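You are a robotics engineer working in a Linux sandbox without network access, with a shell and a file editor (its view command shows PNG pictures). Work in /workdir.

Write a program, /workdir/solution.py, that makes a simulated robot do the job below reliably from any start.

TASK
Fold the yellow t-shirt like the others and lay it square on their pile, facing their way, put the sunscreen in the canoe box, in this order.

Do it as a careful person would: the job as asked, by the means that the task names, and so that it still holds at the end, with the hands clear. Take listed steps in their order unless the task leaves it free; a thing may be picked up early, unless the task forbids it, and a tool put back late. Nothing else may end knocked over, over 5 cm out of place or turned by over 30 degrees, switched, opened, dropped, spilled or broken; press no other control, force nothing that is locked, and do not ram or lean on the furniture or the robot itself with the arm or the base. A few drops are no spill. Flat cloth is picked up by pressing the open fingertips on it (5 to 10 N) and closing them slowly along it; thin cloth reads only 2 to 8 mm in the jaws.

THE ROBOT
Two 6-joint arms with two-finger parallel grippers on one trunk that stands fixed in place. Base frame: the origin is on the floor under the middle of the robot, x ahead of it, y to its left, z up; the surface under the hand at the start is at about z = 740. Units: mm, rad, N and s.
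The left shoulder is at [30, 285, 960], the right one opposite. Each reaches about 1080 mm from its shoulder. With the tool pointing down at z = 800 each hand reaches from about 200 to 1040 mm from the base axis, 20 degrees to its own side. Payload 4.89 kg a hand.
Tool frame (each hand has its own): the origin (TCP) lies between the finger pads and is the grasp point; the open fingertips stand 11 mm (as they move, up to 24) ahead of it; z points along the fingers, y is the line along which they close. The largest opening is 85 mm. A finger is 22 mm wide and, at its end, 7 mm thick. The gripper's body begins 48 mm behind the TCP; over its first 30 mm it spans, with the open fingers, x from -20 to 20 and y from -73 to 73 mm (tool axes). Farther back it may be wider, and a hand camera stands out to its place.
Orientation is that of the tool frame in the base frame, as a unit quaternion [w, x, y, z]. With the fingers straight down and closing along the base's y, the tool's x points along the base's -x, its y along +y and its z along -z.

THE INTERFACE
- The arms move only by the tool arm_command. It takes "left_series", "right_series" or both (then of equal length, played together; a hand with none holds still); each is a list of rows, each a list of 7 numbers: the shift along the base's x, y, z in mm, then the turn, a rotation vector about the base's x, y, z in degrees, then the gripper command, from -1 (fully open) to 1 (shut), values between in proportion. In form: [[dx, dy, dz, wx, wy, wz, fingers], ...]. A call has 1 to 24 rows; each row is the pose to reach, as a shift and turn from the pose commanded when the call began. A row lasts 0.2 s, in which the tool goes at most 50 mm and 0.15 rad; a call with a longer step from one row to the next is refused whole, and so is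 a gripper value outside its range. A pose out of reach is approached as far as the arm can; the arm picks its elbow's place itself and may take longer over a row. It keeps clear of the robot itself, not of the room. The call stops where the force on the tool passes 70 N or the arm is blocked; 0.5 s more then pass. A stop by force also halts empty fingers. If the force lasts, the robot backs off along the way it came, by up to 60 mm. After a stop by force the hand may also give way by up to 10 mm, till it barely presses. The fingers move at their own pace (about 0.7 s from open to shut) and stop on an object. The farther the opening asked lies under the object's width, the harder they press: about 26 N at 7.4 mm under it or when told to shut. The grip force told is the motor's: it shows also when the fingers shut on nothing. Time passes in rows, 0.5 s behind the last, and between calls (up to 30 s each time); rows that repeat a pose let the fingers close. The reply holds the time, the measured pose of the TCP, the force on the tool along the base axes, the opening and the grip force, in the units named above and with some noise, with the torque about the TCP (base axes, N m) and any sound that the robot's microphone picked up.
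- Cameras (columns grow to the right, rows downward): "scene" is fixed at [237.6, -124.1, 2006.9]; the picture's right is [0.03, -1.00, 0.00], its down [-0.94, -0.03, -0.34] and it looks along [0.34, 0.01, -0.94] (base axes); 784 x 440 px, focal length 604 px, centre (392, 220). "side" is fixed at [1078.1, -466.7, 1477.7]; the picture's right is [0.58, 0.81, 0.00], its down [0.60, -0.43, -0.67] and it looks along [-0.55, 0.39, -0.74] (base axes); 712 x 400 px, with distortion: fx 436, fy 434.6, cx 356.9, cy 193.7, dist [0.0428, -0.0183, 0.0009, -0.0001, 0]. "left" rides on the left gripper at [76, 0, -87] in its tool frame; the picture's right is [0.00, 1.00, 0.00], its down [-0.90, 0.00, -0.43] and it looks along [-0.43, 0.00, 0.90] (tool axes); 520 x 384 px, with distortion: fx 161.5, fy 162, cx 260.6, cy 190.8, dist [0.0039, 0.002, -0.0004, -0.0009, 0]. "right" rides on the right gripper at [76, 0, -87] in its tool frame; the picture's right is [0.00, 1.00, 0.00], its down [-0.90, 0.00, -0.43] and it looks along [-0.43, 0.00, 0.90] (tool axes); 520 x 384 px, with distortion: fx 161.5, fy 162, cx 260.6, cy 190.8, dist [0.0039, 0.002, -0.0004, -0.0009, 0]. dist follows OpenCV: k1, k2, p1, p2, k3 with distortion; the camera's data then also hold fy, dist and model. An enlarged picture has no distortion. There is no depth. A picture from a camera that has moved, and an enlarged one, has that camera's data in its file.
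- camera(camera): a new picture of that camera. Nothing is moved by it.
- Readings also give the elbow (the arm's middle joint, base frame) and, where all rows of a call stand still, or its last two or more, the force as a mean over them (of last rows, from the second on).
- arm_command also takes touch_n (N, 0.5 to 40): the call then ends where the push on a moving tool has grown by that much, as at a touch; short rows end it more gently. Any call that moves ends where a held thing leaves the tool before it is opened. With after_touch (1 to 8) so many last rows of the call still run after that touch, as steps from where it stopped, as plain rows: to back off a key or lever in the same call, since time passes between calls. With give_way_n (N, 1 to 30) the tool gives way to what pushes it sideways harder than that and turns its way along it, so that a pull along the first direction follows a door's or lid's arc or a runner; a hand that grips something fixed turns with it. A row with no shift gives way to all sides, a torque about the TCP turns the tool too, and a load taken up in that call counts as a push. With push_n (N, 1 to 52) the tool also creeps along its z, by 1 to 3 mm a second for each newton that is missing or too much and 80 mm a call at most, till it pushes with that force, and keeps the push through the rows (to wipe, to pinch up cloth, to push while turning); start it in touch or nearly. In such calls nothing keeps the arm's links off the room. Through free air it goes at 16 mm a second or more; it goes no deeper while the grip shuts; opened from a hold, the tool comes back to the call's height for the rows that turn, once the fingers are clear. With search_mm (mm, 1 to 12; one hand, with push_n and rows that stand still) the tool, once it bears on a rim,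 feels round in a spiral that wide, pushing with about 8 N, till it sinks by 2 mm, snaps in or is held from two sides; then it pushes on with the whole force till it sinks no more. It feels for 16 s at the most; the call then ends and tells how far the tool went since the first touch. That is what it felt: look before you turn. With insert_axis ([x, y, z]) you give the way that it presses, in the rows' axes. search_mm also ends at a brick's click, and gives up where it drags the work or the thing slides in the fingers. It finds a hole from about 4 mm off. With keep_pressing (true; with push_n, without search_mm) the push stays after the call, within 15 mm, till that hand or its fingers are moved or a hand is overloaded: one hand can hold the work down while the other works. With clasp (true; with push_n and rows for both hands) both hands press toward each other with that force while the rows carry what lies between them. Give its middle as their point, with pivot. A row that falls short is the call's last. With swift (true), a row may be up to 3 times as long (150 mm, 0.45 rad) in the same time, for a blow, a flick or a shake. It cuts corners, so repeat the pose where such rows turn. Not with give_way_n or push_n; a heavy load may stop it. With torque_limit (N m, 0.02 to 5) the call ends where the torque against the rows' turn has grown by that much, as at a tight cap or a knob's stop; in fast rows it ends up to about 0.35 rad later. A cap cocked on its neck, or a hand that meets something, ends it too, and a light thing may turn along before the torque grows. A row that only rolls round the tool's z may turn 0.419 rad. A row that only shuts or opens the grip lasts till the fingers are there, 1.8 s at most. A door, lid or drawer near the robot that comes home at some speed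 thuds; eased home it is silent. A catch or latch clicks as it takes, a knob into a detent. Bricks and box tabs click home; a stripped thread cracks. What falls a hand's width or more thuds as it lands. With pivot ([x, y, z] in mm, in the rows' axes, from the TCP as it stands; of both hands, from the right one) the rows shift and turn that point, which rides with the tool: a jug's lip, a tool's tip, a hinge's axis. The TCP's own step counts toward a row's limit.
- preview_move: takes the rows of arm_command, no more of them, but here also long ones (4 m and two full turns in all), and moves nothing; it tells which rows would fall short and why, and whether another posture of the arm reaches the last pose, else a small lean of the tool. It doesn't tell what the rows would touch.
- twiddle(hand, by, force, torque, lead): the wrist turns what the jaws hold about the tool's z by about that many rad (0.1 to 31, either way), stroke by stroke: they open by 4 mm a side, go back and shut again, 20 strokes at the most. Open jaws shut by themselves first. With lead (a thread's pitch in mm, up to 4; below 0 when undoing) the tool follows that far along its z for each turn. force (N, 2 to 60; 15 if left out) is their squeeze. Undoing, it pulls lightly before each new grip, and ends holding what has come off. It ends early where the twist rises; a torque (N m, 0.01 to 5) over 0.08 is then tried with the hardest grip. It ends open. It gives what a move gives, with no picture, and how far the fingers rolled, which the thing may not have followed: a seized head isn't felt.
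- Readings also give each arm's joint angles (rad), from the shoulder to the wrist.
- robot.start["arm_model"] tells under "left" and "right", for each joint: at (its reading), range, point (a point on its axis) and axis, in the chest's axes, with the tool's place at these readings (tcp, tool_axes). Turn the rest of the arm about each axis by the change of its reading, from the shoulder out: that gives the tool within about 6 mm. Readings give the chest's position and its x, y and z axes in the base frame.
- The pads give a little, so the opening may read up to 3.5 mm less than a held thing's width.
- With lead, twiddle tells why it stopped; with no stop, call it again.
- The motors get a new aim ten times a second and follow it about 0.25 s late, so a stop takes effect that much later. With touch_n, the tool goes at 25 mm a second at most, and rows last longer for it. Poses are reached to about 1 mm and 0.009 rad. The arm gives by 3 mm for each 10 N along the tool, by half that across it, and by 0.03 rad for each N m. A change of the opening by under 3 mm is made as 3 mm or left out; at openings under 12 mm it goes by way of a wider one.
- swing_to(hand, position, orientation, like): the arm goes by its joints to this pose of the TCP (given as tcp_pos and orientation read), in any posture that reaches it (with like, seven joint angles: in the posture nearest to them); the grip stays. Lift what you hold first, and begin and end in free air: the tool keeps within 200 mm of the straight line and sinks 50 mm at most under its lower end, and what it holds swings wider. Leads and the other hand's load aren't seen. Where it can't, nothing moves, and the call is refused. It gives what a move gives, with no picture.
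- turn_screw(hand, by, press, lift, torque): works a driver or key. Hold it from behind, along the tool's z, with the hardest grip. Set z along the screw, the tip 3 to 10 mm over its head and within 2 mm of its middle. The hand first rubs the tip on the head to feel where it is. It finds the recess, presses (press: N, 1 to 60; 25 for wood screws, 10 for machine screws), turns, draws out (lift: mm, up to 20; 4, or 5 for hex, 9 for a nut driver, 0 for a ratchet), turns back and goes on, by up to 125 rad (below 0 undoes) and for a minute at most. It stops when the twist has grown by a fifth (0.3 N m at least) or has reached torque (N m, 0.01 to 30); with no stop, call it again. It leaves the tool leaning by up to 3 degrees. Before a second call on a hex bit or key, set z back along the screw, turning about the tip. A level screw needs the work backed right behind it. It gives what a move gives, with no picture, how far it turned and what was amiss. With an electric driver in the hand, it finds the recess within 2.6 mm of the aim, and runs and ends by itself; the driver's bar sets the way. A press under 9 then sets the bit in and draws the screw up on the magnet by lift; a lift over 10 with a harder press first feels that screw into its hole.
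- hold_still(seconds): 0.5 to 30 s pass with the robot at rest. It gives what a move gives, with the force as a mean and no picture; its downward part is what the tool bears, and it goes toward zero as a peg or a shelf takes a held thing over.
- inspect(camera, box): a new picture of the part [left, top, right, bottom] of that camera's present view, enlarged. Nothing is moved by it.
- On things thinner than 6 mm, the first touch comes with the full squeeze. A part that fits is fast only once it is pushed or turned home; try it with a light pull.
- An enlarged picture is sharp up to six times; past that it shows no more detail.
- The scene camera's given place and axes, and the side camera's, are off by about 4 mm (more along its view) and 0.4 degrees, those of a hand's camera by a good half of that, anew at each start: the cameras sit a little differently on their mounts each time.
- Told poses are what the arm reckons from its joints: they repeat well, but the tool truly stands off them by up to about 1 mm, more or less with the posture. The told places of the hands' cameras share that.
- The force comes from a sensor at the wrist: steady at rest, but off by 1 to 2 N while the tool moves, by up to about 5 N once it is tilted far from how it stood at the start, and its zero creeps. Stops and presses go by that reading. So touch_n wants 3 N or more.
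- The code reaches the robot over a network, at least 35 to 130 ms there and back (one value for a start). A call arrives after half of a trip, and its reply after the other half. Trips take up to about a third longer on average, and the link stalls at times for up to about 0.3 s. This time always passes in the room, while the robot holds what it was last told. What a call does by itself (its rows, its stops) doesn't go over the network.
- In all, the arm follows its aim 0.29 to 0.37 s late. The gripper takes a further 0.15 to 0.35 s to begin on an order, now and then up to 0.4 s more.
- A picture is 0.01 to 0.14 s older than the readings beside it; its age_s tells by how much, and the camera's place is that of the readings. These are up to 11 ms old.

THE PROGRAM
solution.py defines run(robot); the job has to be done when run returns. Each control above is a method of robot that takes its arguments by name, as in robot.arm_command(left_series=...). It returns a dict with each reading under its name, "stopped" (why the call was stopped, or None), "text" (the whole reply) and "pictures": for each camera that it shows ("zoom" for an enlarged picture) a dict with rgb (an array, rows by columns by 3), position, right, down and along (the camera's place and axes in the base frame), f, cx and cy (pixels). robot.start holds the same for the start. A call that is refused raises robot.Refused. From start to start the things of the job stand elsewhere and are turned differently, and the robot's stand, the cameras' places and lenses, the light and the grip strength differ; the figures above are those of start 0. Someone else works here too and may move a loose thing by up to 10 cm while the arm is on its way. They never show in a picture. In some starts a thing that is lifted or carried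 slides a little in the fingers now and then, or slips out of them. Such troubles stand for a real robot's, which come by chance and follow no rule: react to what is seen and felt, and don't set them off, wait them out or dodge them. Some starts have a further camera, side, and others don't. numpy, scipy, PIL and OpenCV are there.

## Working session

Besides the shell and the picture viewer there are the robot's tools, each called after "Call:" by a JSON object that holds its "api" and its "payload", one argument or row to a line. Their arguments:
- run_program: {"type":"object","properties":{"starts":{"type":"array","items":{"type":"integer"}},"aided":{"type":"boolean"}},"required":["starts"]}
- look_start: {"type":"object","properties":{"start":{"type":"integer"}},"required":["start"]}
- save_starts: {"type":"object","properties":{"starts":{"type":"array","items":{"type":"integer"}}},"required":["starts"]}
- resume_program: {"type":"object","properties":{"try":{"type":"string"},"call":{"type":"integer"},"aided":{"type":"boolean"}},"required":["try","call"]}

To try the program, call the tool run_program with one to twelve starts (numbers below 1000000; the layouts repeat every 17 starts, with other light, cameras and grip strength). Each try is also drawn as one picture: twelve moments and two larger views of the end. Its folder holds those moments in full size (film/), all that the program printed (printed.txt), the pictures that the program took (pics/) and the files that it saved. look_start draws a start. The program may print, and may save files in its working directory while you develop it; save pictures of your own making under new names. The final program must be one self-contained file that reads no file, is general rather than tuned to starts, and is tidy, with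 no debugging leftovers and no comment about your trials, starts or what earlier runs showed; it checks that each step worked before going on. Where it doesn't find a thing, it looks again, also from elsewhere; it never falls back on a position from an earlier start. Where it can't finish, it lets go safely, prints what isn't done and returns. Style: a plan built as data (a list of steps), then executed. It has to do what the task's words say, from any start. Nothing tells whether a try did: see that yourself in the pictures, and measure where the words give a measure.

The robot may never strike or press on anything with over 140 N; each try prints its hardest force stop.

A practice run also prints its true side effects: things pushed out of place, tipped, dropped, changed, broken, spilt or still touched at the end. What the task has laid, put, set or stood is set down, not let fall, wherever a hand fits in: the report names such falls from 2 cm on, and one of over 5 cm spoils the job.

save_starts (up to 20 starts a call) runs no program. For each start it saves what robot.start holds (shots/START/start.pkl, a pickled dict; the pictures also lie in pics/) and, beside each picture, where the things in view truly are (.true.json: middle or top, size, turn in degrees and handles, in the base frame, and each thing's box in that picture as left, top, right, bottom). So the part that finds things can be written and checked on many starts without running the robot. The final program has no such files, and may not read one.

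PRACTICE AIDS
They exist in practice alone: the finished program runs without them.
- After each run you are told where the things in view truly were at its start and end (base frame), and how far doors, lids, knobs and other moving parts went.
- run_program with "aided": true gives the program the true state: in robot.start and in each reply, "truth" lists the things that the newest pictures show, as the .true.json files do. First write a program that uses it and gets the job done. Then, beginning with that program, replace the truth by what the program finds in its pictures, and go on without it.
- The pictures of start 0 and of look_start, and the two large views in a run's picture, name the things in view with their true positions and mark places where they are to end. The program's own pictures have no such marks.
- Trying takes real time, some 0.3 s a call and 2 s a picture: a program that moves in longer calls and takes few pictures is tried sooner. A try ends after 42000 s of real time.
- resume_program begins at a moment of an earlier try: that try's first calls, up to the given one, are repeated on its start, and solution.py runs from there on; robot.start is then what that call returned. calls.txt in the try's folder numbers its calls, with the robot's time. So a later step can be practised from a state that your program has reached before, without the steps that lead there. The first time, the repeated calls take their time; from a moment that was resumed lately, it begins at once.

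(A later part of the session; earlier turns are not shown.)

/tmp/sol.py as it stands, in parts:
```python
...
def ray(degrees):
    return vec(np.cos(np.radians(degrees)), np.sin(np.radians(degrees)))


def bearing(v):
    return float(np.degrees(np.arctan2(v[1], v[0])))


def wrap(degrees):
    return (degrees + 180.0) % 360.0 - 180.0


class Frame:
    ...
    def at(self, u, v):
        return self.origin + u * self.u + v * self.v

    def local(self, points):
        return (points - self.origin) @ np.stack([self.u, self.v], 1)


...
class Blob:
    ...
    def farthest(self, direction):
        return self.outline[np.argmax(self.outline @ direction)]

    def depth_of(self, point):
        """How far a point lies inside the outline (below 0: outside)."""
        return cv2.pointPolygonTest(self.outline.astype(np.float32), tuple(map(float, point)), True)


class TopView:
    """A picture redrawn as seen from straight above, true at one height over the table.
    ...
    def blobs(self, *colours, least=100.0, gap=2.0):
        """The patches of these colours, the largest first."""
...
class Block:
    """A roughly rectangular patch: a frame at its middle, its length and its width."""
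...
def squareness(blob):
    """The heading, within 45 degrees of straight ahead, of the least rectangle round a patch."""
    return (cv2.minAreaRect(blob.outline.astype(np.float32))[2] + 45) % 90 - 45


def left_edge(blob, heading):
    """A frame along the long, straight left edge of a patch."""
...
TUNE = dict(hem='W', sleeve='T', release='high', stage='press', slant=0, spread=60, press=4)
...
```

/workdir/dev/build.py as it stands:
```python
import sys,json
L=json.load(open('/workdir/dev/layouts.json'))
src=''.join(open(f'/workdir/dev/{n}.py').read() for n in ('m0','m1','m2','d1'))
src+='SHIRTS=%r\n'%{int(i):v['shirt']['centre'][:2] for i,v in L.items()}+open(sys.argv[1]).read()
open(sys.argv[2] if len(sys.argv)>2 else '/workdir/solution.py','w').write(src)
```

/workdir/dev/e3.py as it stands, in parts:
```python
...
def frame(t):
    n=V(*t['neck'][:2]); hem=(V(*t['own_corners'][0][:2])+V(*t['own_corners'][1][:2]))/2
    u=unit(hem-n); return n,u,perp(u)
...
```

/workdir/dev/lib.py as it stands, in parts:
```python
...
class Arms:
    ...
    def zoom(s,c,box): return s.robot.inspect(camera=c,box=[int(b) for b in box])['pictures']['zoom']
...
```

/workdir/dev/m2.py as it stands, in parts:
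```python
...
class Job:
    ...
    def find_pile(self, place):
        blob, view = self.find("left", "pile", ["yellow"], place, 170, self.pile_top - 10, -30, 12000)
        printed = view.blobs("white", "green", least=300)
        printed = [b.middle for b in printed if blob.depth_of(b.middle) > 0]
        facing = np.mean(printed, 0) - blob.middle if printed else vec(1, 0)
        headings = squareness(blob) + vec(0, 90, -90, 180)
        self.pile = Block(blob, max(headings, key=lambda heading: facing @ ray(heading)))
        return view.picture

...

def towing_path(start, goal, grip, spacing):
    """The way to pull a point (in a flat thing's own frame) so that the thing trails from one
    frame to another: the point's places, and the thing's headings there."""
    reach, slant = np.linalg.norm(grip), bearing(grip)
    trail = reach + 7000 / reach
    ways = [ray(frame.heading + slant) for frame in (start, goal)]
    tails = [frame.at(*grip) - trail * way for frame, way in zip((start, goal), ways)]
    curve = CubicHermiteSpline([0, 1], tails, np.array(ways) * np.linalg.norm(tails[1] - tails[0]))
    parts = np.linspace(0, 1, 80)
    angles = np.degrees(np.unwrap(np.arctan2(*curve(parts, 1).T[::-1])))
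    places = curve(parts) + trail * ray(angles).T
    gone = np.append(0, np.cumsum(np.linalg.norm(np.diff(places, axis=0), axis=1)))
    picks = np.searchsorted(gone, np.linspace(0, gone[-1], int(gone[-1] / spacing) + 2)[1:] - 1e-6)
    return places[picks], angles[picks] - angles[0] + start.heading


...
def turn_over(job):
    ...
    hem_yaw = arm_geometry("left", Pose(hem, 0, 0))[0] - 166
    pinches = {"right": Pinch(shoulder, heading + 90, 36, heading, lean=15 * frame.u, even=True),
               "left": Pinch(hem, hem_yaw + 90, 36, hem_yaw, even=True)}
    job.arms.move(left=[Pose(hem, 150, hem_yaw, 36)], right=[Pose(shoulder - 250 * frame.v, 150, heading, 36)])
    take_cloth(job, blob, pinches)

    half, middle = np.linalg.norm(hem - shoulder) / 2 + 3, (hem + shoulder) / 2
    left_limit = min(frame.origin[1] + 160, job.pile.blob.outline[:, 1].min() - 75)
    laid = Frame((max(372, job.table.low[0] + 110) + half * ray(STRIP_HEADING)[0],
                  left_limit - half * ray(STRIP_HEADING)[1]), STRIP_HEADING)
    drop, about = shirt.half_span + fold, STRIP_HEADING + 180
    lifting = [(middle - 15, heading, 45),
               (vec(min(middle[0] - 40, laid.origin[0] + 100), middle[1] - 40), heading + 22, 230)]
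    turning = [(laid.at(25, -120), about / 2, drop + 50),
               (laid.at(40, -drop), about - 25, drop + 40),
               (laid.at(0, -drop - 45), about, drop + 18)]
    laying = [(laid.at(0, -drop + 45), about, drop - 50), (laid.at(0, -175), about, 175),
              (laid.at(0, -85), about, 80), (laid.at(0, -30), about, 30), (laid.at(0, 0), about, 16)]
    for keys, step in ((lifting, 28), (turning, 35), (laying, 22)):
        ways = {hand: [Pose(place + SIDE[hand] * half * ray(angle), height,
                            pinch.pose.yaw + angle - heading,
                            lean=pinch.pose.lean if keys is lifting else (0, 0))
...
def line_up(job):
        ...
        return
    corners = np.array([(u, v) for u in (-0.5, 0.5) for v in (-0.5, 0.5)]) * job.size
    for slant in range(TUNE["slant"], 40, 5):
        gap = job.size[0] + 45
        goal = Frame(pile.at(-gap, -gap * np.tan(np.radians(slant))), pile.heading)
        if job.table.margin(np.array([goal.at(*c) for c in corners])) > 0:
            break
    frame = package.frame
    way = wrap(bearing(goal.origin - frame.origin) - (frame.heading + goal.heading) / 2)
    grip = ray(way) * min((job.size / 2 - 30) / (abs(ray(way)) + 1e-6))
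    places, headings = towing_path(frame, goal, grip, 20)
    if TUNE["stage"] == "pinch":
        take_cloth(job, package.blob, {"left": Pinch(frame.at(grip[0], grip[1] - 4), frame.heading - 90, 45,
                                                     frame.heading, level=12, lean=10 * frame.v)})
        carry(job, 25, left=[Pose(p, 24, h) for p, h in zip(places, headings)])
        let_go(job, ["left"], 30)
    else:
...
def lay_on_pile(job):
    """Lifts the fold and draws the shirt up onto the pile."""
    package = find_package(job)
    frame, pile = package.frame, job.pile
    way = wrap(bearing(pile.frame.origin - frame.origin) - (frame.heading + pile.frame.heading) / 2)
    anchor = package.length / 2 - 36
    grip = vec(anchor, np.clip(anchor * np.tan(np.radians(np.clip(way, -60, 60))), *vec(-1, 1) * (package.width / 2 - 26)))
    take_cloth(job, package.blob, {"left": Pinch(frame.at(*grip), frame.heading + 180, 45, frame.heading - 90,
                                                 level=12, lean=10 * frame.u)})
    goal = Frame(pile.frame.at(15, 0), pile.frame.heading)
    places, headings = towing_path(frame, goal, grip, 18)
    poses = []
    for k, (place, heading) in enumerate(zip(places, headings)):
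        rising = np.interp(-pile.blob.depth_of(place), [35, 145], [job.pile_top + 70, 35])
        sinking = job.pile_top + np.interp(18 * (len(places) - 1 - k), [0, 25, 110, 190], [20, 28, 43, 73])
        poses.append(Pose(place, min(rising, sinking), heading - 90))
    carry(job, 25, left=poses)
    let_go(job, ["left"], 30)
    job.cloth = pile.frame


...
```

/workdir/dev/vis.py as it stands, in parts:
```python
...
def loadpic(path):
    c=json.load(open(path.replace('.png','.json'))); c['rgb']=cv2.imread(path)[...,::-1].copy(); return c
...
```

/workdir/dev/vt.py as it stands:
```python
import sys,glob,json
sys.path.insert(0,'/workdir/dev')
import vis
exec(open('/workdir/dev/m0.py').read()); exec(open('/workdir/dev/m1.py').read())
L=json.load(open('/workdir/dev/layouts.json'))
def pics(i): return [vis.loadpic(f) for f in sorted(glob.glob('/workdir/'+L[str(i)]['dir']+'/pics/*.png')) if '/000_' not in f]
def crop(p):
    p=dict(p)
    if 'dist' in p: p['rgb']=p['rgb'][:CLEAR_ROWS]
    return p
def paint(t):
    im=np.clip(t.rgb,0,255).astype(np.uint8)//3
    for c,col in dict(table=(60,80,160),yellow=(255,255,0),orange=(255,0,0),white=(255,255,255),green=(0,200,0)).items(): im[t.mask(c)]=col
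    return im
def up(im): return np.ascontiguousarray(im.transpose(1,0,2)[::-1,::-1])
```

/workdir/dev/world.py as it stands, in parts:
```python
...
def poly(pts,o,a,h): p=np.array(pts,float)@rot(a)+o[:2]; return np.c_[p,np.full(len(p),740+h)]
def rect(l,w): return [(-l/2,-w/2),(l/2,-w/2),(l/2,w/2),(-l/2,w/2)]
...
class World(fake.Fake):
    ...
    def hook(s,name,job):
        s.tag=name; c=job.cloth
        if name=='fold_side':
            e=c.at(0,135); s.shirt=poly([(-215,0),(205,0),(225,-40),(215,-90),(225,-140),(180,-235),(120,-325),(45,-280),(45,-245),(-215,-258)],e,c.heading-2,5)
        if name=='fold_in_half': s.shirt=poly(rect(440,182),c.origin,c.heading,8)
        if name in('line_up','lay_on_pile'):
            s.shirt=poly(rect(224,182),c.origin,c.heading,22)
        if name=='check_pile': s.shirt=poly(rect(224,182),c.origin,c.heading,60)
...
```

```bash
cd /workdir; python - <<'E'
s=open('/workdir/dev/m2.py').read()
s=s.replace('''def towing_path(start, goal, grip, spacing):''','''def towing_slant(start, goal):
    """The side (a bearing in its own frame) by which to pull a flat thing from one frame to
    another, so that it comes round in one even curve."""
    slant = 0.0
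    for _ in range(8):
        tails = [frame.origin - 90 * ray(frame.heading + slant) for frame in (start, goal)]
        slant = wrap(bearing(tails[1] - tails[0]) - (start.heading + goal.heading) / 2)
    return slant


def towing_path(start, goal, grip, spacing):''')
s=s.replace("way = wrap(bearing(goal.origin - frame.origin) - (frame.heading + goal.heading) / 2)","way = towing_slant(frame, goal)")
s=s.replace("way = wrap(bearing(pile.frame.origin - frame.origin) - (frame.heading + pile.frame.heading) / 2)","way = towing_slant(frame, pile.frame)")
s=s.replace("max(372, job.table.low[0] + 110)","max(360, job.table.low[0] + 105)")
open('/workdir/dev/m2.py','w').write(s)
s=open('/workdir/dev/world.py').read()
s=s.replace("e=c.at(0,135)","e=c.at(3,135)").replace("c.heading-2,5)","c.heading-1,5)").replace("poly(rect(440,182),c.origin","poly(rect(440,182),c.at(10,0)")
open('/workdir/dev/world.py','w').write(s)
E
cat > dev/b1.py <<'E'
def _v(hem,sleeve,release,stage,slant=0,spread=60,press=4): return dict(locals())
VARIANTS={0:_v('W','T','high','none'),2:_v('U','C','high','none'),3:_v('D','E','sweep','none'),
 1:_v('D','E','high','press',0),4:_v('W','C','sweep','press',25,80,3),6:_v('U','T','sweep','press',0,40,4),
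 10:_v('W','E','high','press',15),14:_v('U','E','sweep','press',35,80,5),15:_v('D','T','high','press',10,60,2.5),
 9:_v('D','C','sweep','pinch',0),5:_v('U','C','high','pinch',15),12:_v('W','T','sweep','pinch',25)}
E
python dev/build.py dev/b1.py /tmp/sol.py && python dev/world.py /tmp/sol.py 0,2,3,1,4,6,10,14,15,9,5,12
cat > /tmp/v.py <<'E'
exec(open('/workdir/dev/vt.py').read()); TUNE={}; exec(open('/workdir/dev/m2.py').read())
for s in (37,68,71,17):
    fs=[f for f in sorted(glob.glob(f'runs/008_start{s}/pics/*zoom.png'))]
    ps=[vis.loadpic(f) for f in fs]; ps=[p for p in ps if p['along'][2]<-.85 and p['position'][2]<1300]
    b=TopView(ps[0],(560,170),350,5).blobs('yellow',least=12000)[0]; e=left_edge(b,-12)
    print(s,b.cut,e.origin.round(),round(e.heading,1),e.local(b.farthest(-e.u-e.v)).round(),e.local(b.farthest(.25*e.u-e.v)).round(),e.local(b.outline)[:,0].max().round())
    for p,c,h in ((ps[1],(560,200),8),(ps[2],(440,240),22)):
        k=Block(TopView(p,c,300,h).blobs('yellow',least=12000)[0],-12); print('   ',k.frame.origin.round(),round(k.frame.heading,1),round(k.length),round(k.width))
for i in range(17):
    P=pics(i); C=L[str(i)]['pile']['centre'][:2]; v=TopView(P[-3],C,250,31); blob=max(v.blobs('yellow',least=12000),key=lambda b:b.depth_of(C))
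    pr=[b.middle for b in v.blobs('white','green',least=300) if blob.depth_of(b.middle)>0]; k=Block(blob,squareness(blob))
    print(i,k.frame.local(np.array(pr)).round().tolist(),(k.frame.origin-C).round(),round(k.frame.heading-L[str(i)]['pile']['yaw']+90,1),round(k.length),round(k.width))
E
python /tmp/v.py
```

```text
0
   t=122
   {}
   from [400. 238.] to [735. 511.] grip [77. 53.] n25 head -11..13 gap 0
2
   t=128
   {}
   from [400. 284.] to [747. 565.] grip [77. 44.] n26 head -11..19 gap 0
3
   t=129
   {}
   from [400. 196.] to [681. 521.] grip [77. 65.] n25 head -10..11 gap 0
1
   t=136
   {}
   from [430. 176.] to [557. 446.] grip [34. 62.] n16 head -11..7 gap 46
   from [557. 446.] to [842. 486.] grip [77.  0.] n16 head 7..7 gap 0
4
   t=128
   {}
   from [399. 290.] to [392. 510.] grip [-16.  62.] n12 head -13..-12 gap 29
   from [392. 510.] to [701. 569.] grip [77. 36.] n18 head -14..-12 gap 0
6
   t=139
   {}
   from [443. 291.] to [587. 641.] grip [ 6. 62.] n19 head -18..-13 gap 46
   from [587. 641.] to [861. 552.] grip [77.  0.] n16 head -18..-17 gap 0
10
   t=131
   {('turn_over', 'gap'): (22.34, 'e1e2/w0w1')}
   from [400. 297.] to [433. 652.] grip [-21.  62.] n19 head -28..-13 gap 18
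   from [433. 652.] to [722. 582.] grip [77. 21.] n17 head -29..-28 gap 0
14
   t=137
   {}
   from [400. 278.] to [422. 532.] grip [-23.  62.] n13 head -27..-13 gap 46
   from [422. 532.] to [765. 571.] grip [77. 54.] n20 head -29..-27 gap 0
15
   t=139
   {}
   from [430. 286.] to [488. 451.] grip [40. 62.] n10 head -10..13 gap 45
   from [488. 450.] to [757. 562.] grip [77. 14.] n17 head 12..13 gap 0
9
   t=135
   {}
   from [435. 291.] to [495. 604.] grip [-3. 62.] n16 head -14..-13 gap 38
   from [495. 604.] to [774. 534.] grip [77. -0.] n16 head -14..-14 gap 0
5
   t=142
   {}
   from [400. 274.] to [545. 527.] grip [25. 62.] n15 head -12..-6 gap 46
   from [545. 527.] to [838. 569.] grip [77. 21.] n17 head -7..-6 gap 0
12
   t=137
   {}
   from [399. 282.] to [460. 469.] grip [10. 62.] n10 head -12..-9 gap 46
   from [460. 469.] to [764. 549.] grip [77. 36.] n18 head -10..-9 gap 0
37 False [570. 300.] -13.7 [-202. -252.] [ 104. -314.] 226.0
    [555. 215.] -14.0 436 173
    [437. 247.] -12.8 213 164
68 False [565. 299.] -12.5 [-210. -249.] [ 104. -314.] 224.0
    [549. 214.] -13.1 436 173
    [423. 240.] -9.1 218 169
71 False [571. 299.] -12.4 [-211. -249.] [ 110. -320.] 222.0
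    [553. 213.] -12.5 438 170
    [431. 236.] -7.0 217 177
17 False [568. 298.] -11.2 [-219. -247.] [ 113. -325.] 221.0
    [533. 171.] -17.6 455 264
    [433. 207.] 17.4 246 226
0 [[16.0, -2.0]] [ 3. -1.] 0.7 218 177
1 [[17.0, -2.0]] [-4. -3.] 1.3 224 181
2 [[16.0, -2.0]] [ 1. -3.] 0.5 218 177
3 [[16.0, -2.0]] [0. 3.] 0.9 222 180
4 [[16.0, -2.0]] [ 4. -1.] 1.0 223 181
5 [[16.0, -2.0]] [-0.  1.] 1.0 220 179
6 [[17.0, -1.0]] [-1. -1.] 1.2 219 177
7 [[16.0, -2.0]] [ 2. -3.] 1.1 221 179
8 [[16.0, -2.0]] [ 0. -3.] 0.7 220 178
9 [[16.0, -1.0]] [ 4. -2.] 0.5 216 175
10 [[16.0, -2.0]] [ 0. -2.] 1.2 219 178
11 [[16.0, -1.0]] [ 1. -2.] 0.4 216 175
12 [[16.0, -2.0]] [ 2. -3.] 1.0 222 180
13 [[16.0, -2.0]] [ 6. -1.] 0.5 218 177
14 [[16.0, -1.0]] [-0.  1.] 0.7 218 177
15 [[16.0, -2.0]] [ 0. -2.] 0.6 220 178
16 [[16.0, -1.0]] [-0. -2.] 1.0 222 180
```

```bash
cd /workdir; sed -i 's/laid.at(25, -120)/laid.at(30, -165)/; s/printed = view.blobs("white", "green", least=300)/printed = view.blobs("white", "orange", least=300)/' dev/m2.py; python dev/build.py dev/b1.py /tmp/sol.py && python dev/world.py /tmp/sol.py | grep -v from | tr -d '\n'; python dev/build.py dev/b1.py
```

```text
0   t=122   {}1   t=136   {}2   t=128   {}3   t=129   {}4   t=128   {}5   t=141   {}6   t=138   {}7   t=128   {}8   t=128   {}9   t=135   {}10   t=130   {('turn_over', 'gap'): (22.34, 'e1e2/w0w1')}11   t=129   {}12   t=137   {}13   t=129   {}14   t=137   {}15   t=139   {}16   t=130   {}
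```

Call:
{"api": "run_program", "payload": {
  "starts": [0,2,3,1,4,6,10,14,15,9,5,12],
  "aided": true
}}

```text
start 0: the program crashed; ended at 3 s after 2 calls; force stops 0; side effects: none; picture: runs/011_start0/film.png
truly, at the start (base frame, mm): yellow t-shirt middle [712.0, 75.0, 742.0], its own corners (two of the hem, then the upper outer ends) [[932.0, -106.0, 742.0], [954.0, 226.0, 742.0], [614.0, 335.0, 743.0], [581.0, -169.0, 743.0]], the middle of its top edge [509.0, 89.0, 742.0], 100% lying open; sunscreen middle [809.0, -384.0, 789.0], turned 96.0 degrees; camp box top [642.0, -328.0, 744.0], turned 67.0 degrees; canoe box middle [642.0, -328.0, 767.0], turned 67.0 degrees; folded yellow t-shirt middle [720.0, 508.0, 771.0], turned 103.0 degrees; folded yellow t-shirt middle [721.0, 499.0, 750.0], turned 100.0 degrees
truly, at the end (base frame, mm): yellow t-shirt middle [712.0, 75.0, 742.0], its own corners (two of the hem, then the upper outer ends) [[932.0, -106.0, 742.0], [954.0, 226.0, 742.0], [614.0, 335.0, 743.0], [581.0, -169.0, 743.0]], the middle of its top edge [509.0, 89.0, 742.0], 100% lying open; sunscreen middle [809.0, -384.0, 789.0], turned 96.0 degrees; camp box top [642.0, -328.0, 744.0], turned 67.0 degrees; canoe box middle [642.0, -328.0, 767.0], turned 67.0 degrees; folded yellow t-shirt middle [720.0, 508.0, 771.0], turned 103.0 degrees
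Traceback (most recent call last):
  File "solution.py", line 851, in run
    step(job); break
    ~~~~^^^^^
  File "solution.py", line 536, in survey
    job.table = Table([job.robot.start["pictures"]["scene"], *(job.picture(h, wide=True) for h in HANDS)])
                      ^^^^^^^^^^^^^^^^^^^^^^^^^^^^^^^^^^^^^^^^^^^^^^^^^^^^^^^^^^^^^^^^^^^^^^^^^^^^^^^^^^^
  File "solution.py", line 536, in <genexpr>
    job.table = Table([job.robot.start["pictures"]["scene"], *(job.picture(h, wide=True) for h in HANDS)])
                                                               ~~~~~~~~~~~^^^^^^^^^^^^^^
  File "solution.py", line 379, in picture
    picture = self.robot.camera(camera=hand)["pictures"][hand]
              ~~~~~~~~~~~~~~~~~^^^^^^^^^^^^^
  File "solution.py", line 826, in call
    for t in sorted(out.get('truth') or [], key=lambda t: t['centre'][2]): TRUTH[t['name']] = {a: b for a, b in t.items() if a not in ('name', 'box')}
             ~~~~~~^^^^^^^^^^^^^^^^^^^^^^^^^^^^^^^^^^^^^^^^^^^^^^^^^^^^^^
  File "solution.py", line 826, in <lambda>
    for t in sorted(out.get('truth') or [], key=lambda t: t['centre'][2]): TRUTH[t['name']] = {a: b for a, b in t.items() if a not in ('name', 'box')}
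                                                          ~^^^^^^^^^^
KeyError: 'centre'

start 2: the program crashed; ended at 4 s after 2 calls; force stops 0; side effects: none; picture: runs/011_start2/film.png
truly, at the start (base frame, mm): yellow t-shirt middle [623.0, 131.0, 742.0], its own corners (two of the hem, then the upper outer ends) [[851.0, -40.0, 742.0], [858.0, 293.0, 742.0], [513.0, 386.0, 743.0], [503.0, -119.0, 743.0]], the middle of its top edge [420.0, 135.0, 742.0], 100% lying open; sunscreen middle [871.0, -297.0, 789.0], turned -50.0 degrees; camp box top [648.0, -282.0, 744.0], turned 84.0 degrees; folded yellow t-shirt middle [732.0, 560.0, 771.0], turned 109.0 degrees; folded yellow t-shirt middle [734.0, 554.0, 750.0], turned 106.0 degrees
truly, at the end (base frame, mm): yellow t-shirt middle [623.0, 131.0, 742.0], its own corners (two of the hem, then the upper outer ends) [[851.0, -40.0, 742.0], [858.0, 293.0, 742.0], [513.0, 386.0, 743.0], [503.0, -119.0, 743.0]], the middle of its top edge [420.0, 135.0, 742.0], 100% lying open; sunscreen middle [871.0, -297.0, 789.0], turned -50.0 degrees; camp box top [648.0, -282.0, 744.0], turned 84.0 degrees; canoe box middle [648.0, -282.0, 767.0], turned 84.0 degrees
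Traceback (most recent call last):
  File "solution.py", line 851, in run
    step(job); break
    ~~~~^^^^^
  File "solution.py", line 536, in survey
    job.table = Table([job.robot.start["pictures"]["scene"], *(job.picture(h, wide=True) for h in HANDS)])
                      ^^^^^^^^^^^^^^^^^^^^^^^^^^^^^^^^^^^^^^^^^^^^^^^^^^^^^^^^^^^^^^^^^^^^^^^^^^^^^^^^^^^
  File "solution.py", line 536, in <genexpr>
    job.table = Table([job.robot.start["pictures"]["scene"], *(job.picture(h, wide=True) for h in HANDS)])
                                                               ~~~~~~~~~~~^^^^^^^^^^^^^^
  File "solution.py", line 379, in picture
    picture = self.robot.camera(camera=hand)["pictures"][hand]
              ~~~~~~~~~~~~~~~~~^^^^^^^^^^^^^
  File "solution.py", line 826, in call
    for t in sorted(out.get('truth') or [], key=lambda t: t['centre'][2]): TRUTH[t['name']] = {a: b for a, b in t.items() if a not in ('name', 'box')}
             ~~~~~~^^^^^^^^^^^^^^^^^^^^^^^^^^^^^^^^^^^^^^^^^^^^^^^^^^^^^^
  File "solution.py", line 826, in <lambda>
    for t in sorted(out.get('truth') or [], key=lambda t: t['centre'][2]): TRUTH[t['name']] = {a: b for a, b in t.items() if a not in ('name', 'box')}
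                                                          ~^^^^^^^^^^
KeyError: 'centre'

start 3: the program crashed; ended at 2 s after 2 calls; force stops 0; side effects: none; picture: runs/011_start3/film.png
truly, at the start (base frame, mm): yellow t-shirt middle [680.0, 74.0, 742.0], its own corners (two of the hem, then the upper outer ends) [[928.0, -66.0, 742.0], [892.0, 265.0, 742.0], [539.0, 313.0, 743.0], [593.0, -189.0, 743.0]], the middle of its top edge [478.0, 52.0, 742.0], 100% lying open; sunscreen middle [845.0, -298.0, 789.0], turned -3.0 degrees; camp box top [583.0, -265.0, 744.0], turned 168.0 degrees; canoe box middle [583.0, -265.0, 767.0], turned 168.0 degrees; folded yellow t-shirt middle [666.0, 519.0, 771.0], turned 98.0 degrees; folded yellow t-shirt middle [666.0, 511.0, 750.0], turned 95.0 degrees
truly, at the end (base frame, mm): yellow t-shirt middle [680.0, 74.0, 742.0], its own corners (two of the hem, then the upper outer ends) [[928.0, -66.0, 742.0], [892.0, 265.0, 742.0], [539.0, 313.0, 743.0], [593.0, -189.0, 743.0]], the middle of its top edge [478.0, 52.0, 742.0], 100% lying open; sunscreen middle [845.0, -298.0, 789.0], turned -3.0 degrees; camp box top [583.0, -265.0, 744.0], turned 168.0 degrees; canoe box middle [583.0, -265.0, 767.0], turned 168.0 degrees; folded yellow t-shirt middle [666.0, 519.0, 771.0], turned 98.0 degrees
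Traceback (most recent call last):
  File "solution.py", line 851, in run
    step(job); break
    ~~~~^^^^^
  File "solution.py", line 536, in survey
    job.table = Table([job.robot.start["pictures"]["scene"], *(job.picture(h, wide=True) for h in HANDS)])
                      ^^^^^^^^^^^^^^^^^^^^^^^^^^^^^^^^^^^^^^^^^^^^^^^^^^^^^^^^^^^^^^^^^^^^^^^^^^^^^^^^^^^
  File "solution.py", line 536, in <genexpr>
    job.table = Table([job.robot.start["pictures"]["scene"], *(job.picture(h, wide=True) for h in HANDS)])
                                                               ~~~~~~~~~~~^^^^^^^^^^^^^^
  File "solution.py", line 379, in picture
    picture = self.robot.camera(camera=hand)["pictures"][hand]
              ~~~~~~~~~~~~~~~~~^^^^^^^^^^^^^
  File "solution.py", line 826, in call
    for t in sorted(out.get('truth') or [], key=lambda t: t['centre'][2]): TRUTH[t['name']] = {a: b for a, b in t.items() if a not in ('name', 'box')}
             ~~~~~~^^^^^^^^^^^^^^^^^^^^^^^^^^^^^^^^^^^^^^^^^^^^^^^^^^^^^^
  File "solution.py", line 826, in <lambda>
    for t in sorted(out.get('truth') or [], key=lambda t: t['centre'][2]): TRUTH[t['name']] = {a: b for a, b in t.items() if a not in ('name', 'box')}
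                                                          ~^^^^^^^^^^
KeyError: 'centre'

start 1: the program crashed; ended at 3 s after 2 calls; force stops 0; side effects: none; picture: runs/011_start1/film.png
truly, at the start (base frame, mm): yellow t-shirt middle [757.0, 36.0, 742.0], its own corners (two of the hem, then the upper outer ends) [[993.0, -125.0, 742.0], [984.0, 208.0, 742.0], [636.0, 285.0, 743.0], [649.0, -219.0, 743.0]], the middle of its top edge [554.0, 31.0, 742.0], 100% lying open; sunscreen middle [861.0, -320.0, 789.0], turned 175.0 degrees; camp box top [640.0, -336.0, 744.0], turned 116.0 degrees; canoe box middle [640.0, -336.0, 767.0], turned 116.0 degrees
truly, at the end (base frame, mm): yellow t-shirt middle [757.0, 36.0, 742.0], its own corners (two of the hem, then the upper outer ends) [[993.0, -125.0, 742.0], [984.0, 208.0, 742.0], [636.0, 285.0, 743.0], [649.0, -219.0, 743.0]], the middle of its top edge [554.0, 31.0, 742.0], 100% lying open; sunscreen middle [861.0, -320.0, 789.0], turned 175.0 degrees; camp box top [640.0, -336.0, 744.0], turned 116.0 degrees; canoe box middle [640.0, -336.0, 767.0], turned 116.0 degrees; folded yellow t-shirt middle [827.0, 484.0, 771.0], turned 98.0 degrees
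Traceback (most recent call last):
  File "solution.py", line 851, in run
    step(job); break
    ~~~~^^^^^
  File "solution.py", line 536, in survey
    job.table = Table([job.robot.start["pictures"]["scene"], *(job.picture(h, wide=True) for h in HANDS)])
                      ^^^^^^^^^^^^^^^^^^^^^^^^^^^^^^^^^^^^^^^^^^^^^^^^^^^^^^^^^^^^^^^^^^^^^^^^^^^^^^^^^^^
  File "solution.py", line 536, in <genexpr>
    job.table = Table([job.robot.start["pictures"]["scene"], *(job.picture(h, wide=True) for h in HANDS)])
                                                               ~~~~~~~~~~~^^^^^^^^^^^^^^
  File "solution.py", line 379, in picture
    picture = self.robot.camera(camera=hand)["pictures"][hand]
              ~~~~~~~~~~~~~~~~~^^^^^^^^^^^^^
  File "solution.py", line 826, in call
    for t in sorted(out.get('truth') or [], key=lambda t: t['centre'][2]): TRUTH[t['name']] = {a: b for a, b in t.items() if a not in ('name', 'box')}
             ~~~~~~^^^^^^^^^^^^^^^^^^^^^^^^^^^^^^^^^^^^^^^^^^^^^^^^^^^^^^
  File "solution.py", line 826, in <lambda>
    for t in sorted(out.get('truth') or [], key=lambda t: t['centre'][2]): TRUTH[t['name']] = {a: b for a, b in t.items() if a not in ('name', 'box')}
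                                                          ~^^^^^^^^^^
KeyError: 'centre'

start 4: the program crashed; ended at 2 s after 2 calls; force stops 0; side effects: none; picture: runs/011_start4/film.png
truly, at the start (base frame, mm): yellow t-shirt middle [677.0, 131.0, 742.0], its own corners (two of the hem, then the upper outer ends) [[900.0, -46.0, 742.0], [916.0, 286.0, 742.0], [575.0, 389.0, 743.0], [550.0, -115.0, 743.0]], the middle of its top edge [474.0, 141.0, 742.0], 100% lying open; sunscreen middle [798.0, -317.0, 789.0], turned -120.0 degrees; camp box top [640.0, -203.0, 744.0], turned 79.0 degrees; canoe box middle [640.0, -203.0, 767.0], turned 79.0 degrees; folded yellow t-shirt middle [686.0, 573.0, 771.0], turned 77.0 degrees; folded yellow t-shirt middle [687.0, 572.0, 750.0], turned 75.0 degrees
truly, at the end (base frame, mm): yellow t-shirt middle [677.0, 131.0, 742.0], its own corners (two of the hem, then the upper outer ends) [[900.0, -46.0, 742.0], [916.0, 286.0, 742.0], [575.0, 389.0, 743.0], [550.0, -115.0, 743.0]], the middle of its top edge [474.0, 141.0, 742.0], 100% lying open; sunscreen middle [798.0, -317.0, 789.0], turned -120.0 degrees; camp box top [640.0, -203.0, 744.0], turned 79.0 degrees; canoe box middle [640.0, -203.0, 767.0], turned 79.0 degrees
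Traceback (most recent call last):
  File "solution.py", line 851, in run
    step(job); break
    ~~~~^^^^^
  File "solution.py", line 536, in survey
    job.table = Table([job.robot.start["pictures"]["scene"], *(job.picture(h, wide=True) for h in HANDS)])
                      ^^^^^^^^^^^^^^^^^^^^^^^^^^^^^^^^^^^^^^^^^^^^^^^^^^^^^^^^^^^^^^^^^^^^^^^^^^^^^^^^^^^
  File "solution.py", line 536, in <genexpr>
    job.table = Table([job.robot.start["pictures"]["scene"], *(job.picture(h, wide=True) for h in HANDS)])
                                                               ~~~~~~~~~~~^^^^^^^^^^^^^^
  File "solution.py", line 379, in picture
    picture = self.robot.camera(camera=hand)["pictures"][hand]
              ~~~~~~~~~~~~~~~~~^^^^^^^^^^^^^
  File "solution.py", line 826, in call
    for t in sorted(out.get('truth') or [], key=lambda t: t['centre'][2]): TRUTH[t['name']] = {a: b for a, b in t.items() if a not in ('name', 'box')}
             ~~~~~~^^^^^^^^^^^^^^^^^^^^^^^^^^^^^^^^^^^^^^^^^^^^^^^^^^^^^^
  File "solution.py", line 826, in <lambda>
    for t in sorted(out.get('truth') or [], key=lambda t: t['centre'][2]): TRUTH[t['name']] = {a: b for a, b in t.items() if a not in ('name', 'box')}
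                                                          ~^^^^^^^^^^
KeyError: 'centre'

start 6: the program crashed; ended at 2 s after 2 calls; force stops 0; side effects: none; picture: runs/011_start6/film.png
truly, at the start (base frame, mm): yellow t-shirt middle [782.0, 145.0, 742.0], its own corners (two of the hem, then the upper outer ends) [[1013.0, -22.0, 742.0], [1013.0, 311.0, 742.0], [667.0, 397.0, 743.0], [667.0, -107.0, 743.0]], the middle of its top edge [579.0, 145.0, 742.0], 100% lying open; sunscreen middle [866.0, -50.0, 789.0], turned -96.0 degrees; camp box top [793.0, -311.0, 744.0], turned 137.0 degrees; canoe box middle [793.0, -311.0, 767.0], turned 137.0 degrees
truly, at the end (base frame, mm): yellow t-shirt middle [782.0, 145.0, 742.0], its own corners (two of the hem, then the upper outer ends) [[1013.0, -22.0, 742.0], [1013.0, 311.0, 742.0], [667.0, 397.0, 743.0], [667.0, -107.0, 743.0]], the middle of its top edge [579.0, 145.0, 742.0], 100% lying open; sunscreen middle [866.0, -50.0, 789.0], turned -96.0 degrees; camp box top [793.0, -311.0, 744.0], turned 137.0 degrees; canoe box middle [793.0, -311.0, 767.0], turned 137.0 degrees
Traceback (most recent call last):
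  File "solution.py", line 851, in run
    step(job); break
    ~~~~^^^^^
  File "solution.py", line 536, in survey
    job.table = Table([job.robot.start["pictures"]["scene"], *(job.picture(h, wide=True) for h in HANDS)])
                      ^^^^^^^^^^^^^^^^^^^^^^^^^^^^^^^^^^^^^^^^^^^^^^^^^^^^^^^^^^^^^^^^^^^^^^^^^^^^^^^^^^^
  File "solution.py", line 536, in <genexpr>
    job.table = Table([job.robot.start["pictures"]["scene"], *(job.picture(h, wide=True) for h in HANDS)])
                                                               ~~~~~~~~~~~^^^^^^^^^^^^^^
  File "solution.py", line 379, in picture
    picture = self.robot.camera(camera=hand)["pictures"][hand]
              ~~~~~~~~~~~~~~~~~^^^^^^^^^^^^^
  File "solution.py", line 826, in call
    for t in sorted(out.get('truth') or [], key=lambda t: t['centre'][2]): TRUTH[t['name']] = {a: b for a, b in t.items() if a not in ('name', 'box')}
             ~~~~~~^^^^^^^^^^^^^^^^^^^^^^^^^^^^^^^^^^^^^^^^^^^^^^^^^^^^^^
  File "solution.py", line 826, in <lambda>
    for t in sorted(out.get('truth') or [], key=lambda t: t['centre'][2]): TRUTH[t['name']] = {a: b for a, b in t.items() if a not in ('name', 'box')}
                                                          ~^^^^^^^^^^
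KeyError: 'centre'

start 10: the program crashed; ended at 2 s after 2 calls; force stops 0; side effects: none; picture: runs/011_start10/film.png
truly, at the start (base frame, mm): yellow t-shirt middle [701.0, 140.0, 742.0], its own corners (two of the hem, then the upper outer ends) [[927.0, -34.0, 742.0], [938.0, 299.0, 742.0], [595.0, 396.0, 743.0], [578.0, -108.0, 743.0]], the middle of its top edge [498.0, 147.0, 742.0], 100% lying open; sunscreen middle [830.0, -222.0, 789.0], turned 8.0 degrees; camp box top [686.0, -182.0, 744.0], turned 99.0 degrees; canoe box middle [686.0, -182.0, 767.0], turned 99.0 degrees; folded yellow t-shirt middle [708.0, 589.0, 771.0], turned 62.0 degrees; folded yellow t-shirt middle [710.0, 581.0, 750.0], turned 60.0 degrees
truly, at the end (base frame, mm): yellow t-shirt middle [701.0, 140.0, 742.0], its own corners (two of the hem, then the upper outer ends) [[927.0, -34.0, 742.0], [938.0, 299.0, 742.0], [595.0, 396.0, 743.0], [578.0, -108.0, 743.0]], the middle of its top edge [498.0, 147.0, 742.0], 100% lying open; sunscreen middle [830.0, -222.0, 789.0], turned 8.0 degrees; camp box top [686.0, -182.0, 744.0], turned 99.0 degrees; canoe box middle [686.0, -182.0, 767.0], turned 99.0 degrees
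Traceback (most recent call last):
  File "solution.py", line 851, in run
    step(job); break
    ~~~~^^^^^
  File "solution.py", line 536, in survey
    job.table = Table([job.robot.start["pictures"]["scene"], *(job.picture(h, wide=True) for h in HANDS)])
                      ^^^^^^^^^^^^^^^^^^^^^^^^^^^^^^^^^^^^^^^^^^^^^^^^^^^^^^^^^^^^^^^^^^^^^^^^^^^^^^^^^^^
  File "solution.py", line 536, in <genexpr>
    job.table = Table([job.robot.start["pictures"]["scene"], *(job.picture(h, wide=True) for h in HANDS)])
                                                               ~~~~~~~~~~~^^^^^^^^^^^^^^
  File "solution.py", line 379, in picture
    picture = self.robot.camera(camera=hand)["pictures"][hand]
              ~~~~~~~~~~~~~~~~~^^^^^^^^^^^^^
  File "solution.py", line 826, in call
    for t in sorted(out.get('truth') or [], key=lambda t: t['centre'][2]): TRUTH[t['name']] = {a: b for a, b in t.items() if a not in ('name', 'box')}
             ~~~~~~^^^^^^^^^^^^^^^^^^^^^^^^^^^^^^^^^^^^^^^^^^^^^^^^^^^^^^
  File "solution.py", line 826, in <lambda>
    for t in sorted(out.get('truth') or [], key=lambda t: t['centre'][2]): TRUTH[t['name']] = {a: b for a, b in t.items() if a not in ('name', 'box')}
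                                                          ~^^^^^^^^^^
KeyError: 'centre'

start 14: the program crashed; ended at 3 s after 2 calls; force stops 0; side effects: none; picture: runs/011_start14/film.png
truly, at the start (base frame, mm): yellow t-shirt middle [621.0, 131.0, 742.0], its own corners (two of the hem, then the upper outer ends) [[853.0, -35.0, 742.0], [852.0, 298.0, 742.0], [505.0, 383.0, 743.0], [507.0, -122.0, 743.0]], the middle of its top edge [418.0, 130.0, 742.0], 100% lying open; sunscreen middle [790.0, -114.0, 789.0], turned 151.0 degrees; camp box top [562.0, -265.0, 744.0], turned 116.0 degrees; canoe box middle [562.0, -265.0, 767.0], turned 116.0 degrees
truly, at the end (base frame, mm): yellow t-shirt middle [621.0, 131.0, 742.0], its own corners (two of the hem, then the upper outer ends) [[853.0, -35.0, 742.0], [852.0, 298.0, 742.0], [505.0, 383.0, 743.0], [507.0, -122.0, 743.0]], the middle of its top edge [418.0, 130.0, 742.0], 100% lying open; sunscreen middle [790.0, -114.0, 789.0], turned 151.0 degrees; camp box top [562.0, -265.0, 744.0], turned 116.0 degrees; canoe box middle [562.0, -265.0, 767.0], turned 116.0 degrees
Traceback (most recent call last):
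  File "solution.py", line 851, in run
    step(job); break
    ~~~~^^^^^
  File "solution.py", line 536, in survey
    job.table = Table([job.robot.start["pictures"]["scene"], *(job.picture(h, wide=True) for h in HANDS)])
                      ^^^^^^^^^^^^^^^^^^^^^^^^^^^^^^^^^^^^^^^^^^^^^^^^^^^^^^^^^^^^^^^^^^^^^^^^^^^^^^^^^^^
  File "solution.py", line 536, in <genexpr>
    job.table = Table([job.robot.start["pictures"]["scene"], *(job.picture(h, wide=True) for h in HANDS)])
                                                               ~~~~~~~~~~~^^^^^^^^^^^^^^
  File "solution.py", line 379, in picture
    picture = self.robot.camera(camera=hand)["pictures"][hand]
              ~~~~~~~~~~~~~~~~~^^^^^^^^^^^^^
  File "solution.py", line 826, in call
    for t in sorted(out.get('truth') or [], key=lambda t: t['centre'][2]): TRUTH[t['name']] = {a: b for a, b in t.items() if a not in ('name', 'box')}
             ~~~~~~^^^^^^^^^^^^^^^^^^^^^^^^^^^^^^^^^^^^^^^^^^^^^^^^^^^^^^
  File "solution.py", line 826, in <lambda>
    for t in sorted(out.get('truth') or [], key=lambda t: t['centre'][2]): TRUTH[t['name']] = {a: b for a, b in t.items() if a not in ('name', 'box')}
                                                          ~^^^^^^^^^^
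KeyError: 'centre'

start 15: the program crashed; ended at 2 s after 2 calls; force stops 0; side effects: none; picture: runs/011_start15/film.png
truly, at the start (base frame, mm): yellow t-shirt middle [778.0, 130.0, 742.0], its own corners (two of the hem, then the upper outer ends) [[1003.0, -45.0, 742.0], [1015.0, 288.0, 742.0], [672.0, 387.0, 743.0], [654.0, -118.0, 743.0]], the middle of its top edge [575.0, 138.0, 742.0], 100% lying open; sunscreen middle [800.0, -82.0, 789.0], turned 87.0 degrees; camp box top [928.0, -329.0, 744.0], turned 95.0 degrees; folded yellow t-shirt middle [742.0, 559.0, 771.0], turned 103.0 degrees; canoe box middle [928.0, -329.0, 767.0], turned 95.0 degrees; folded yellow t-shirt middle [743.0, 550.0, 750.0], turned 100.0 degrees
truly, at the end (base frame, mm): yellow t-shirt middle [778.0, 130.0, 742.0], its own corners (two of the hem, then the upper outer ends) [[1003.0, -45.0, 742.0], [1015.0, 288.0, 742.0], [672.0, 387.0, 743.0], [654.0, -118.0, 743.0]], the middle of its top edge [575.0, 138.0, 742.0], 100% lying open; sunscreen middle [800.0, -82.0, 789.0], turned 87.0 degrees; camp box top [928.0, -329.0, 744.0], turned 95.0 degrees
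Traceback (most recent call last):
  File "solution.py", line 851, in run
    step(job); break
    ~~~~^^^^^
  File "solution.py", line 536, in survey
    job.table = Table([job.robot.start["pictures"]["scene"], *(job.picture(h, wide=True) for h in HANDS)])
                      ^^^^^^^^^^^^^^^^^^^^^^^^^^^^^^^^^^^^^^^^^^^^^^^^^^^^^^^^^^^^^^^^^^^^^^^^^^^^^^^^^^^
  File "solution.py", line 536, in <genexpr>
    job.table = Table([job.robot.start["pictures"]["scene"], *(job.picture(h, wide=True) for h in HANDS)])
                                                               ~~~~~~~~~~~^^^^^^^^^^^^^^
  File "solution.py", line 379, in picture
    picture = self.robot.camera(camera=hand)["pictures"][hand]
              ~~~~~~~~~~~~~~~~~^^^^^^^^^^^^^
  File "solution.py", line 826, in call
    for t in sorted(out.get('truth') or [], key=lambda t: t['centre'][2]): TRUTH[t['name']] = {a: b for a, b in t.items() if a not in ('name', 'box')}
             ~~~~~~^^^^^^^^^^^^^^^^^^^^^^^^^^^^^^^^^^^^^^^^^^^^^^^^^^^^^^
  File "solution.py", line 826, in <lambda>
    for t in sorted(out.get('truth') or [], key=lambda t: t['centre'][2]): TRUTH[t['name']] = {a: b for a, b in t.items() if a not in ('name', 'box')}
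                                                          ~^^^^^^^^^^
KeyError: 'centre'

start 9: the program crashed; ended at 2 s after 2 calls; force stops 0; side effects: none; picture: runs/011_start9/film.png
truly, at the start (base frame, mm): yellow t-shirt middle [782.0, 145.0, 742.0], its own corners (two of the hem, then the upper outer ends) [[1013.0, -22.0, 742.0], [1013.0, 311.0, 742.0], [667.0, 397.0, 743.0], [667.0, -107.0, 743.0]], the middle of its top edge [579.0, 145.0, 742.0], 100% lying open; sunscreen middle [878.0, -295.0, 789.0], turned 168.0 degrees; camp box top [702.0, -264.0, 744.0], turned 80.0 degrees; canoe box middle [702.0, -264.0, 767.0], turned 80.0 degrees
truly, at the end (base frame, mm): yellow t-shirt middle [782.0, 145.0, 742.0], its own corners (two of the hem, then the upper outer ends) [[1013.0, -22.0, 742.0], [1013.0, 311.0, 742.0], [667.0, 397.0, 743.0], [667.0, -107.0, 743.0]], the middle of its top edge [579.0, 145.0, 742.0], 100% lying open; sunscreen middle [878.0, -295.0, 789.0], turned 168.0 degrees; camp box top [702.0, -264.0, 744.0], turned 80.0 degrees; canoe box middle [702.0, -264.0, 767.0], turned 80.0 degrees
Traceback (most recent call last):
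  File "solution.py", line 851, in run
    step(job); break
    ~~~~^^^^^
  File "solution.py", line 536, in survey
    job.table = Table([job.robot.start["pictures"]["scene"], *(job.picture(h, wide=True) for h in HANDS)])
                      ^^^^^^^^^^^^^^^^^^^^^^^^^^^^^^^^^^^^^^^^^^^^^^^^^^^^^^^^^^^^^^^^^^^^^^^^^^^^^^^^^^^
  File "solution.py", line 536, in <genexpr>
    job.table = Table([job.robot.start["pictures"]["scene"], *(job.picture(h, wide=True) for h in HANDS)])
                                                               ~~~~~~~~~~~^^^^^^^^^^^^^^
  File "solution.py", line 379, in picture
    picture = self.robot.camera(camera=hand)["pictures"][hand]
              ~~~~~~~~~~~~~~~~~^^^^^^^^^^^^^
  File "solution.py", line 826, in call
    for t in sorted(out.get('truth') or [], key=lambda t: t['centre'][2]): TRUTH[t['name']] = {a: b for a, b in t.items() if a not in ('name', 'box')}
             ~~~~~~^^^^^^^^^^^^^^^^^^^^^^^^^^^^^^^^^^^^^^^^^^^^^^^^^^^^^^
  File "solution.py", line 826, in <lambda>
    for t in sorted(out.get('truth') or [], key=lambda t: t['centre'][2]): TRUTH[t['name']] = {a: b for a, b in t.items() if a not in ('name', 'box')}
                                                          ~^^^^^^^^^^
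KeyError: 'centre'

start 5: the program crashed; ended at 2 s after 2 calls; force stops 0; side effects: none; picture: runs/011_start5/film.png
truly, at the start (base frame, mm): yellow t-shirt middle [761.0, 128.0, 742.0], its own corners (two of the hem, then the upper outer ends) [[992.0, -39.0, 742.0], [993.0, 294.0, 742.0], [647.0, 381.0, 743.0], [646.0, -124.0, 743.0]], the middle of its top edge [558.0, 128.0, 742.0], 100% lying open; sunscreen middle [857.0, -145.0, 789.0], turned 126.0 degrees; camp box top [749.0, -275.0, 744.0], turned 82.0 degrees; canoe box middle [749.0, -275.0, 767.0], turned 82.0 degrees
truly, at the end (base frame, mm): yellow t-shirt middle [761.0, 128.0, 742.0], its own corners (two of the hem, then the upper outer ends) [[992.0, -39.0, 742.0], [993.0, 294.0, 742.0], [647.0, 381.0, 743.0], [646.0, -124.0, 743.0]], the middle of its top edge [558.0, 128.0, 742.0], 100% lying open; sunscreen middle [857.0, -145.0, 789.0], turned 126.0 degrees; camp box top [749.0, -275.0, 744.0], turned 82.0 degrees; canoe box middle [749.0, -275.0, 767.0], turned 82.0 degrees
Traceback (most recent call last):
  File "solution.py", line 851, in run
    step(job); break
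    ~~~~^^^^^
  File "solution.py", line 536, in survey
    job.table = Table([job.robot.start["pictures"]["scene"], *(job.picture(h, wide=True) for h in HANDS)])
                      ^^^^^^^^^^^^^^^^^^^^^^^^^^^^^^^^^^^^^^^^^^^^^^^^^^^^^^^^^^^^^^^^^^^^^^^^^^^^^^^^^^^
  File "solution.py", line 536, in <genexpr>
    job.table = Table([job.robot.start["pictures"]["scene"], *(job.picture(h, wide=True) for h in HANDS)])
                                                               ~~~~~~~~~~~^^^^^^^^^^^^^^
  File "solution.py", line 379, in picture
    picture = self.robot.camera(camera=hand)["pictures"][hand]
              ~~~~~~~~~~~~~~~~~^^^^^^^^^^^^^
  File "solution.py", line 826, in call
    for t in sorted(out.get('truth') or [], key=lambda t: t['centre'][2]): TRUTH[t['name']] = {a: b for a, b in t.items() if a not in ('name', 'box')}
             ~~~~~~^^^^^^^^^^^^^^^^^^^^^^^^^^^^^^^^^^^^^^^^^^^^^^^^^^^^^^
  File "solution.py", line 826, in <lambda>
    for t in sorted(out.get('truth') or [], key=lambda t: t['centre'][2]): TRUTH[t['name']] = {a: b for a, b in t.items() if a not in ('name', 'box')}
                                                          ~^^^^^^^^^^
KeyError: 'centre'

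start 12: the program crashed; ended at 2 s after 2 calls; force stops 0; side effects: none; picture: runs/011_start12/film.png
truly, at the start (base frame, mm): yellow t-shirt middle [752.0, 120.0, 742.0], its own corners (two of the hem, then the upper outer ends) [[975.0, -58.0, 742.0], [992.0, 275.0, 742.0], [650.0, 378.0, 743.0], [625.0, -126.0, 743.0]], the middle of its top edge [549.0, 131.0, 742.0], 100% lying open; sunscreen middle [898.0, -146.0, 789.0], turned -101.0 degrees; camp box top [782.0, -200.0, 744.0], turned 93.0 degrees; canoe box middle [782.0, -200.0, 767.0], turned 93.0 degrees; folded yellow t-shirt middle [749.0, 552.0, 771.0], turned 81.0 degrees; folded yellow t-shirt middle [751.0, 554.0, 750.0], turned 78.0 degrees
truly, at the end (base frame, mm): yellow t-shirt middle [752.0, 120.0, 742.0], its own corners (two of the hem, then the upper outer ends) [[975.0, -58.0, 742.0], [992.0, 275.0, 742.0], [650.0, 378.0, 743.0], [625.0, -126.0, 743.0]], the middle of its top edge [549.0, 131.0, 742.0], 100% lying open; sunscreen middle [898.0, -146.0, 789.0], turned -101.0 degrees; camp box top [782.0, -200.0, 744.0], turned 93.0 degrees; canoe box middle [782.0, -200.0, 767.0], turned 93.0 degrees
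Traceback (most recent call last):
  File "solution.py", line 851, in run
    step(job); break
    ~~~~^^^^^
  File "solution.py", line 536, in survey
    job.table = Table([job.robot.start["pictures"]["scene"], *(job.picture(h, wide=True) for h in HANDS)])
                      ^^^^^^^^^^^^^^^^^^^^^^^^^^^^^^^^^^^^^^^^^^^^^^^^^^^^^^^^^^^^^^^^^^^^^^^^^^^^^^^^^^^
  File "solution.py", line 536, in <genexpr>
    job.table = Table([job.robot.start["pictures"]["scene"], *(job.picture(h, wide=True) for h in HANDS)])
                                                               ~~~~~~~~~~~^^^^^^^^^^^^^^
  File "solution.py", line 379, in picture
    picture = self.robot.camera(camera=hand)["pictures"][hand]
              ~~~~~~~~~~~~~~~~~^^^^^^^^^^^^^
  File "solution.py", line 826, in call
    for t in sorted(out.get('truth') or [], key=lambda t: t['centre'][2]): TRUTH[t['name']] = {a: b for a, b in t.items() if a not in ('name', 'box')}
             ~~~~~~^^^^^^^^^^^^^^^^^^^^^^^^^^^^^^^^^^^^^^^^^^^^^^^^^^^^^^
  File "solution.py", line 826, in <lambda>
    for t in sorted(out.get('truth') or [], key=lambda t: t['centre'][2]): TRUTH[t['name']] = {a: b for a, b in t.items() if a not in ('name', 'box')}
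                                                          ~^^^^^^^^^^
KeyError: 'centre'
```

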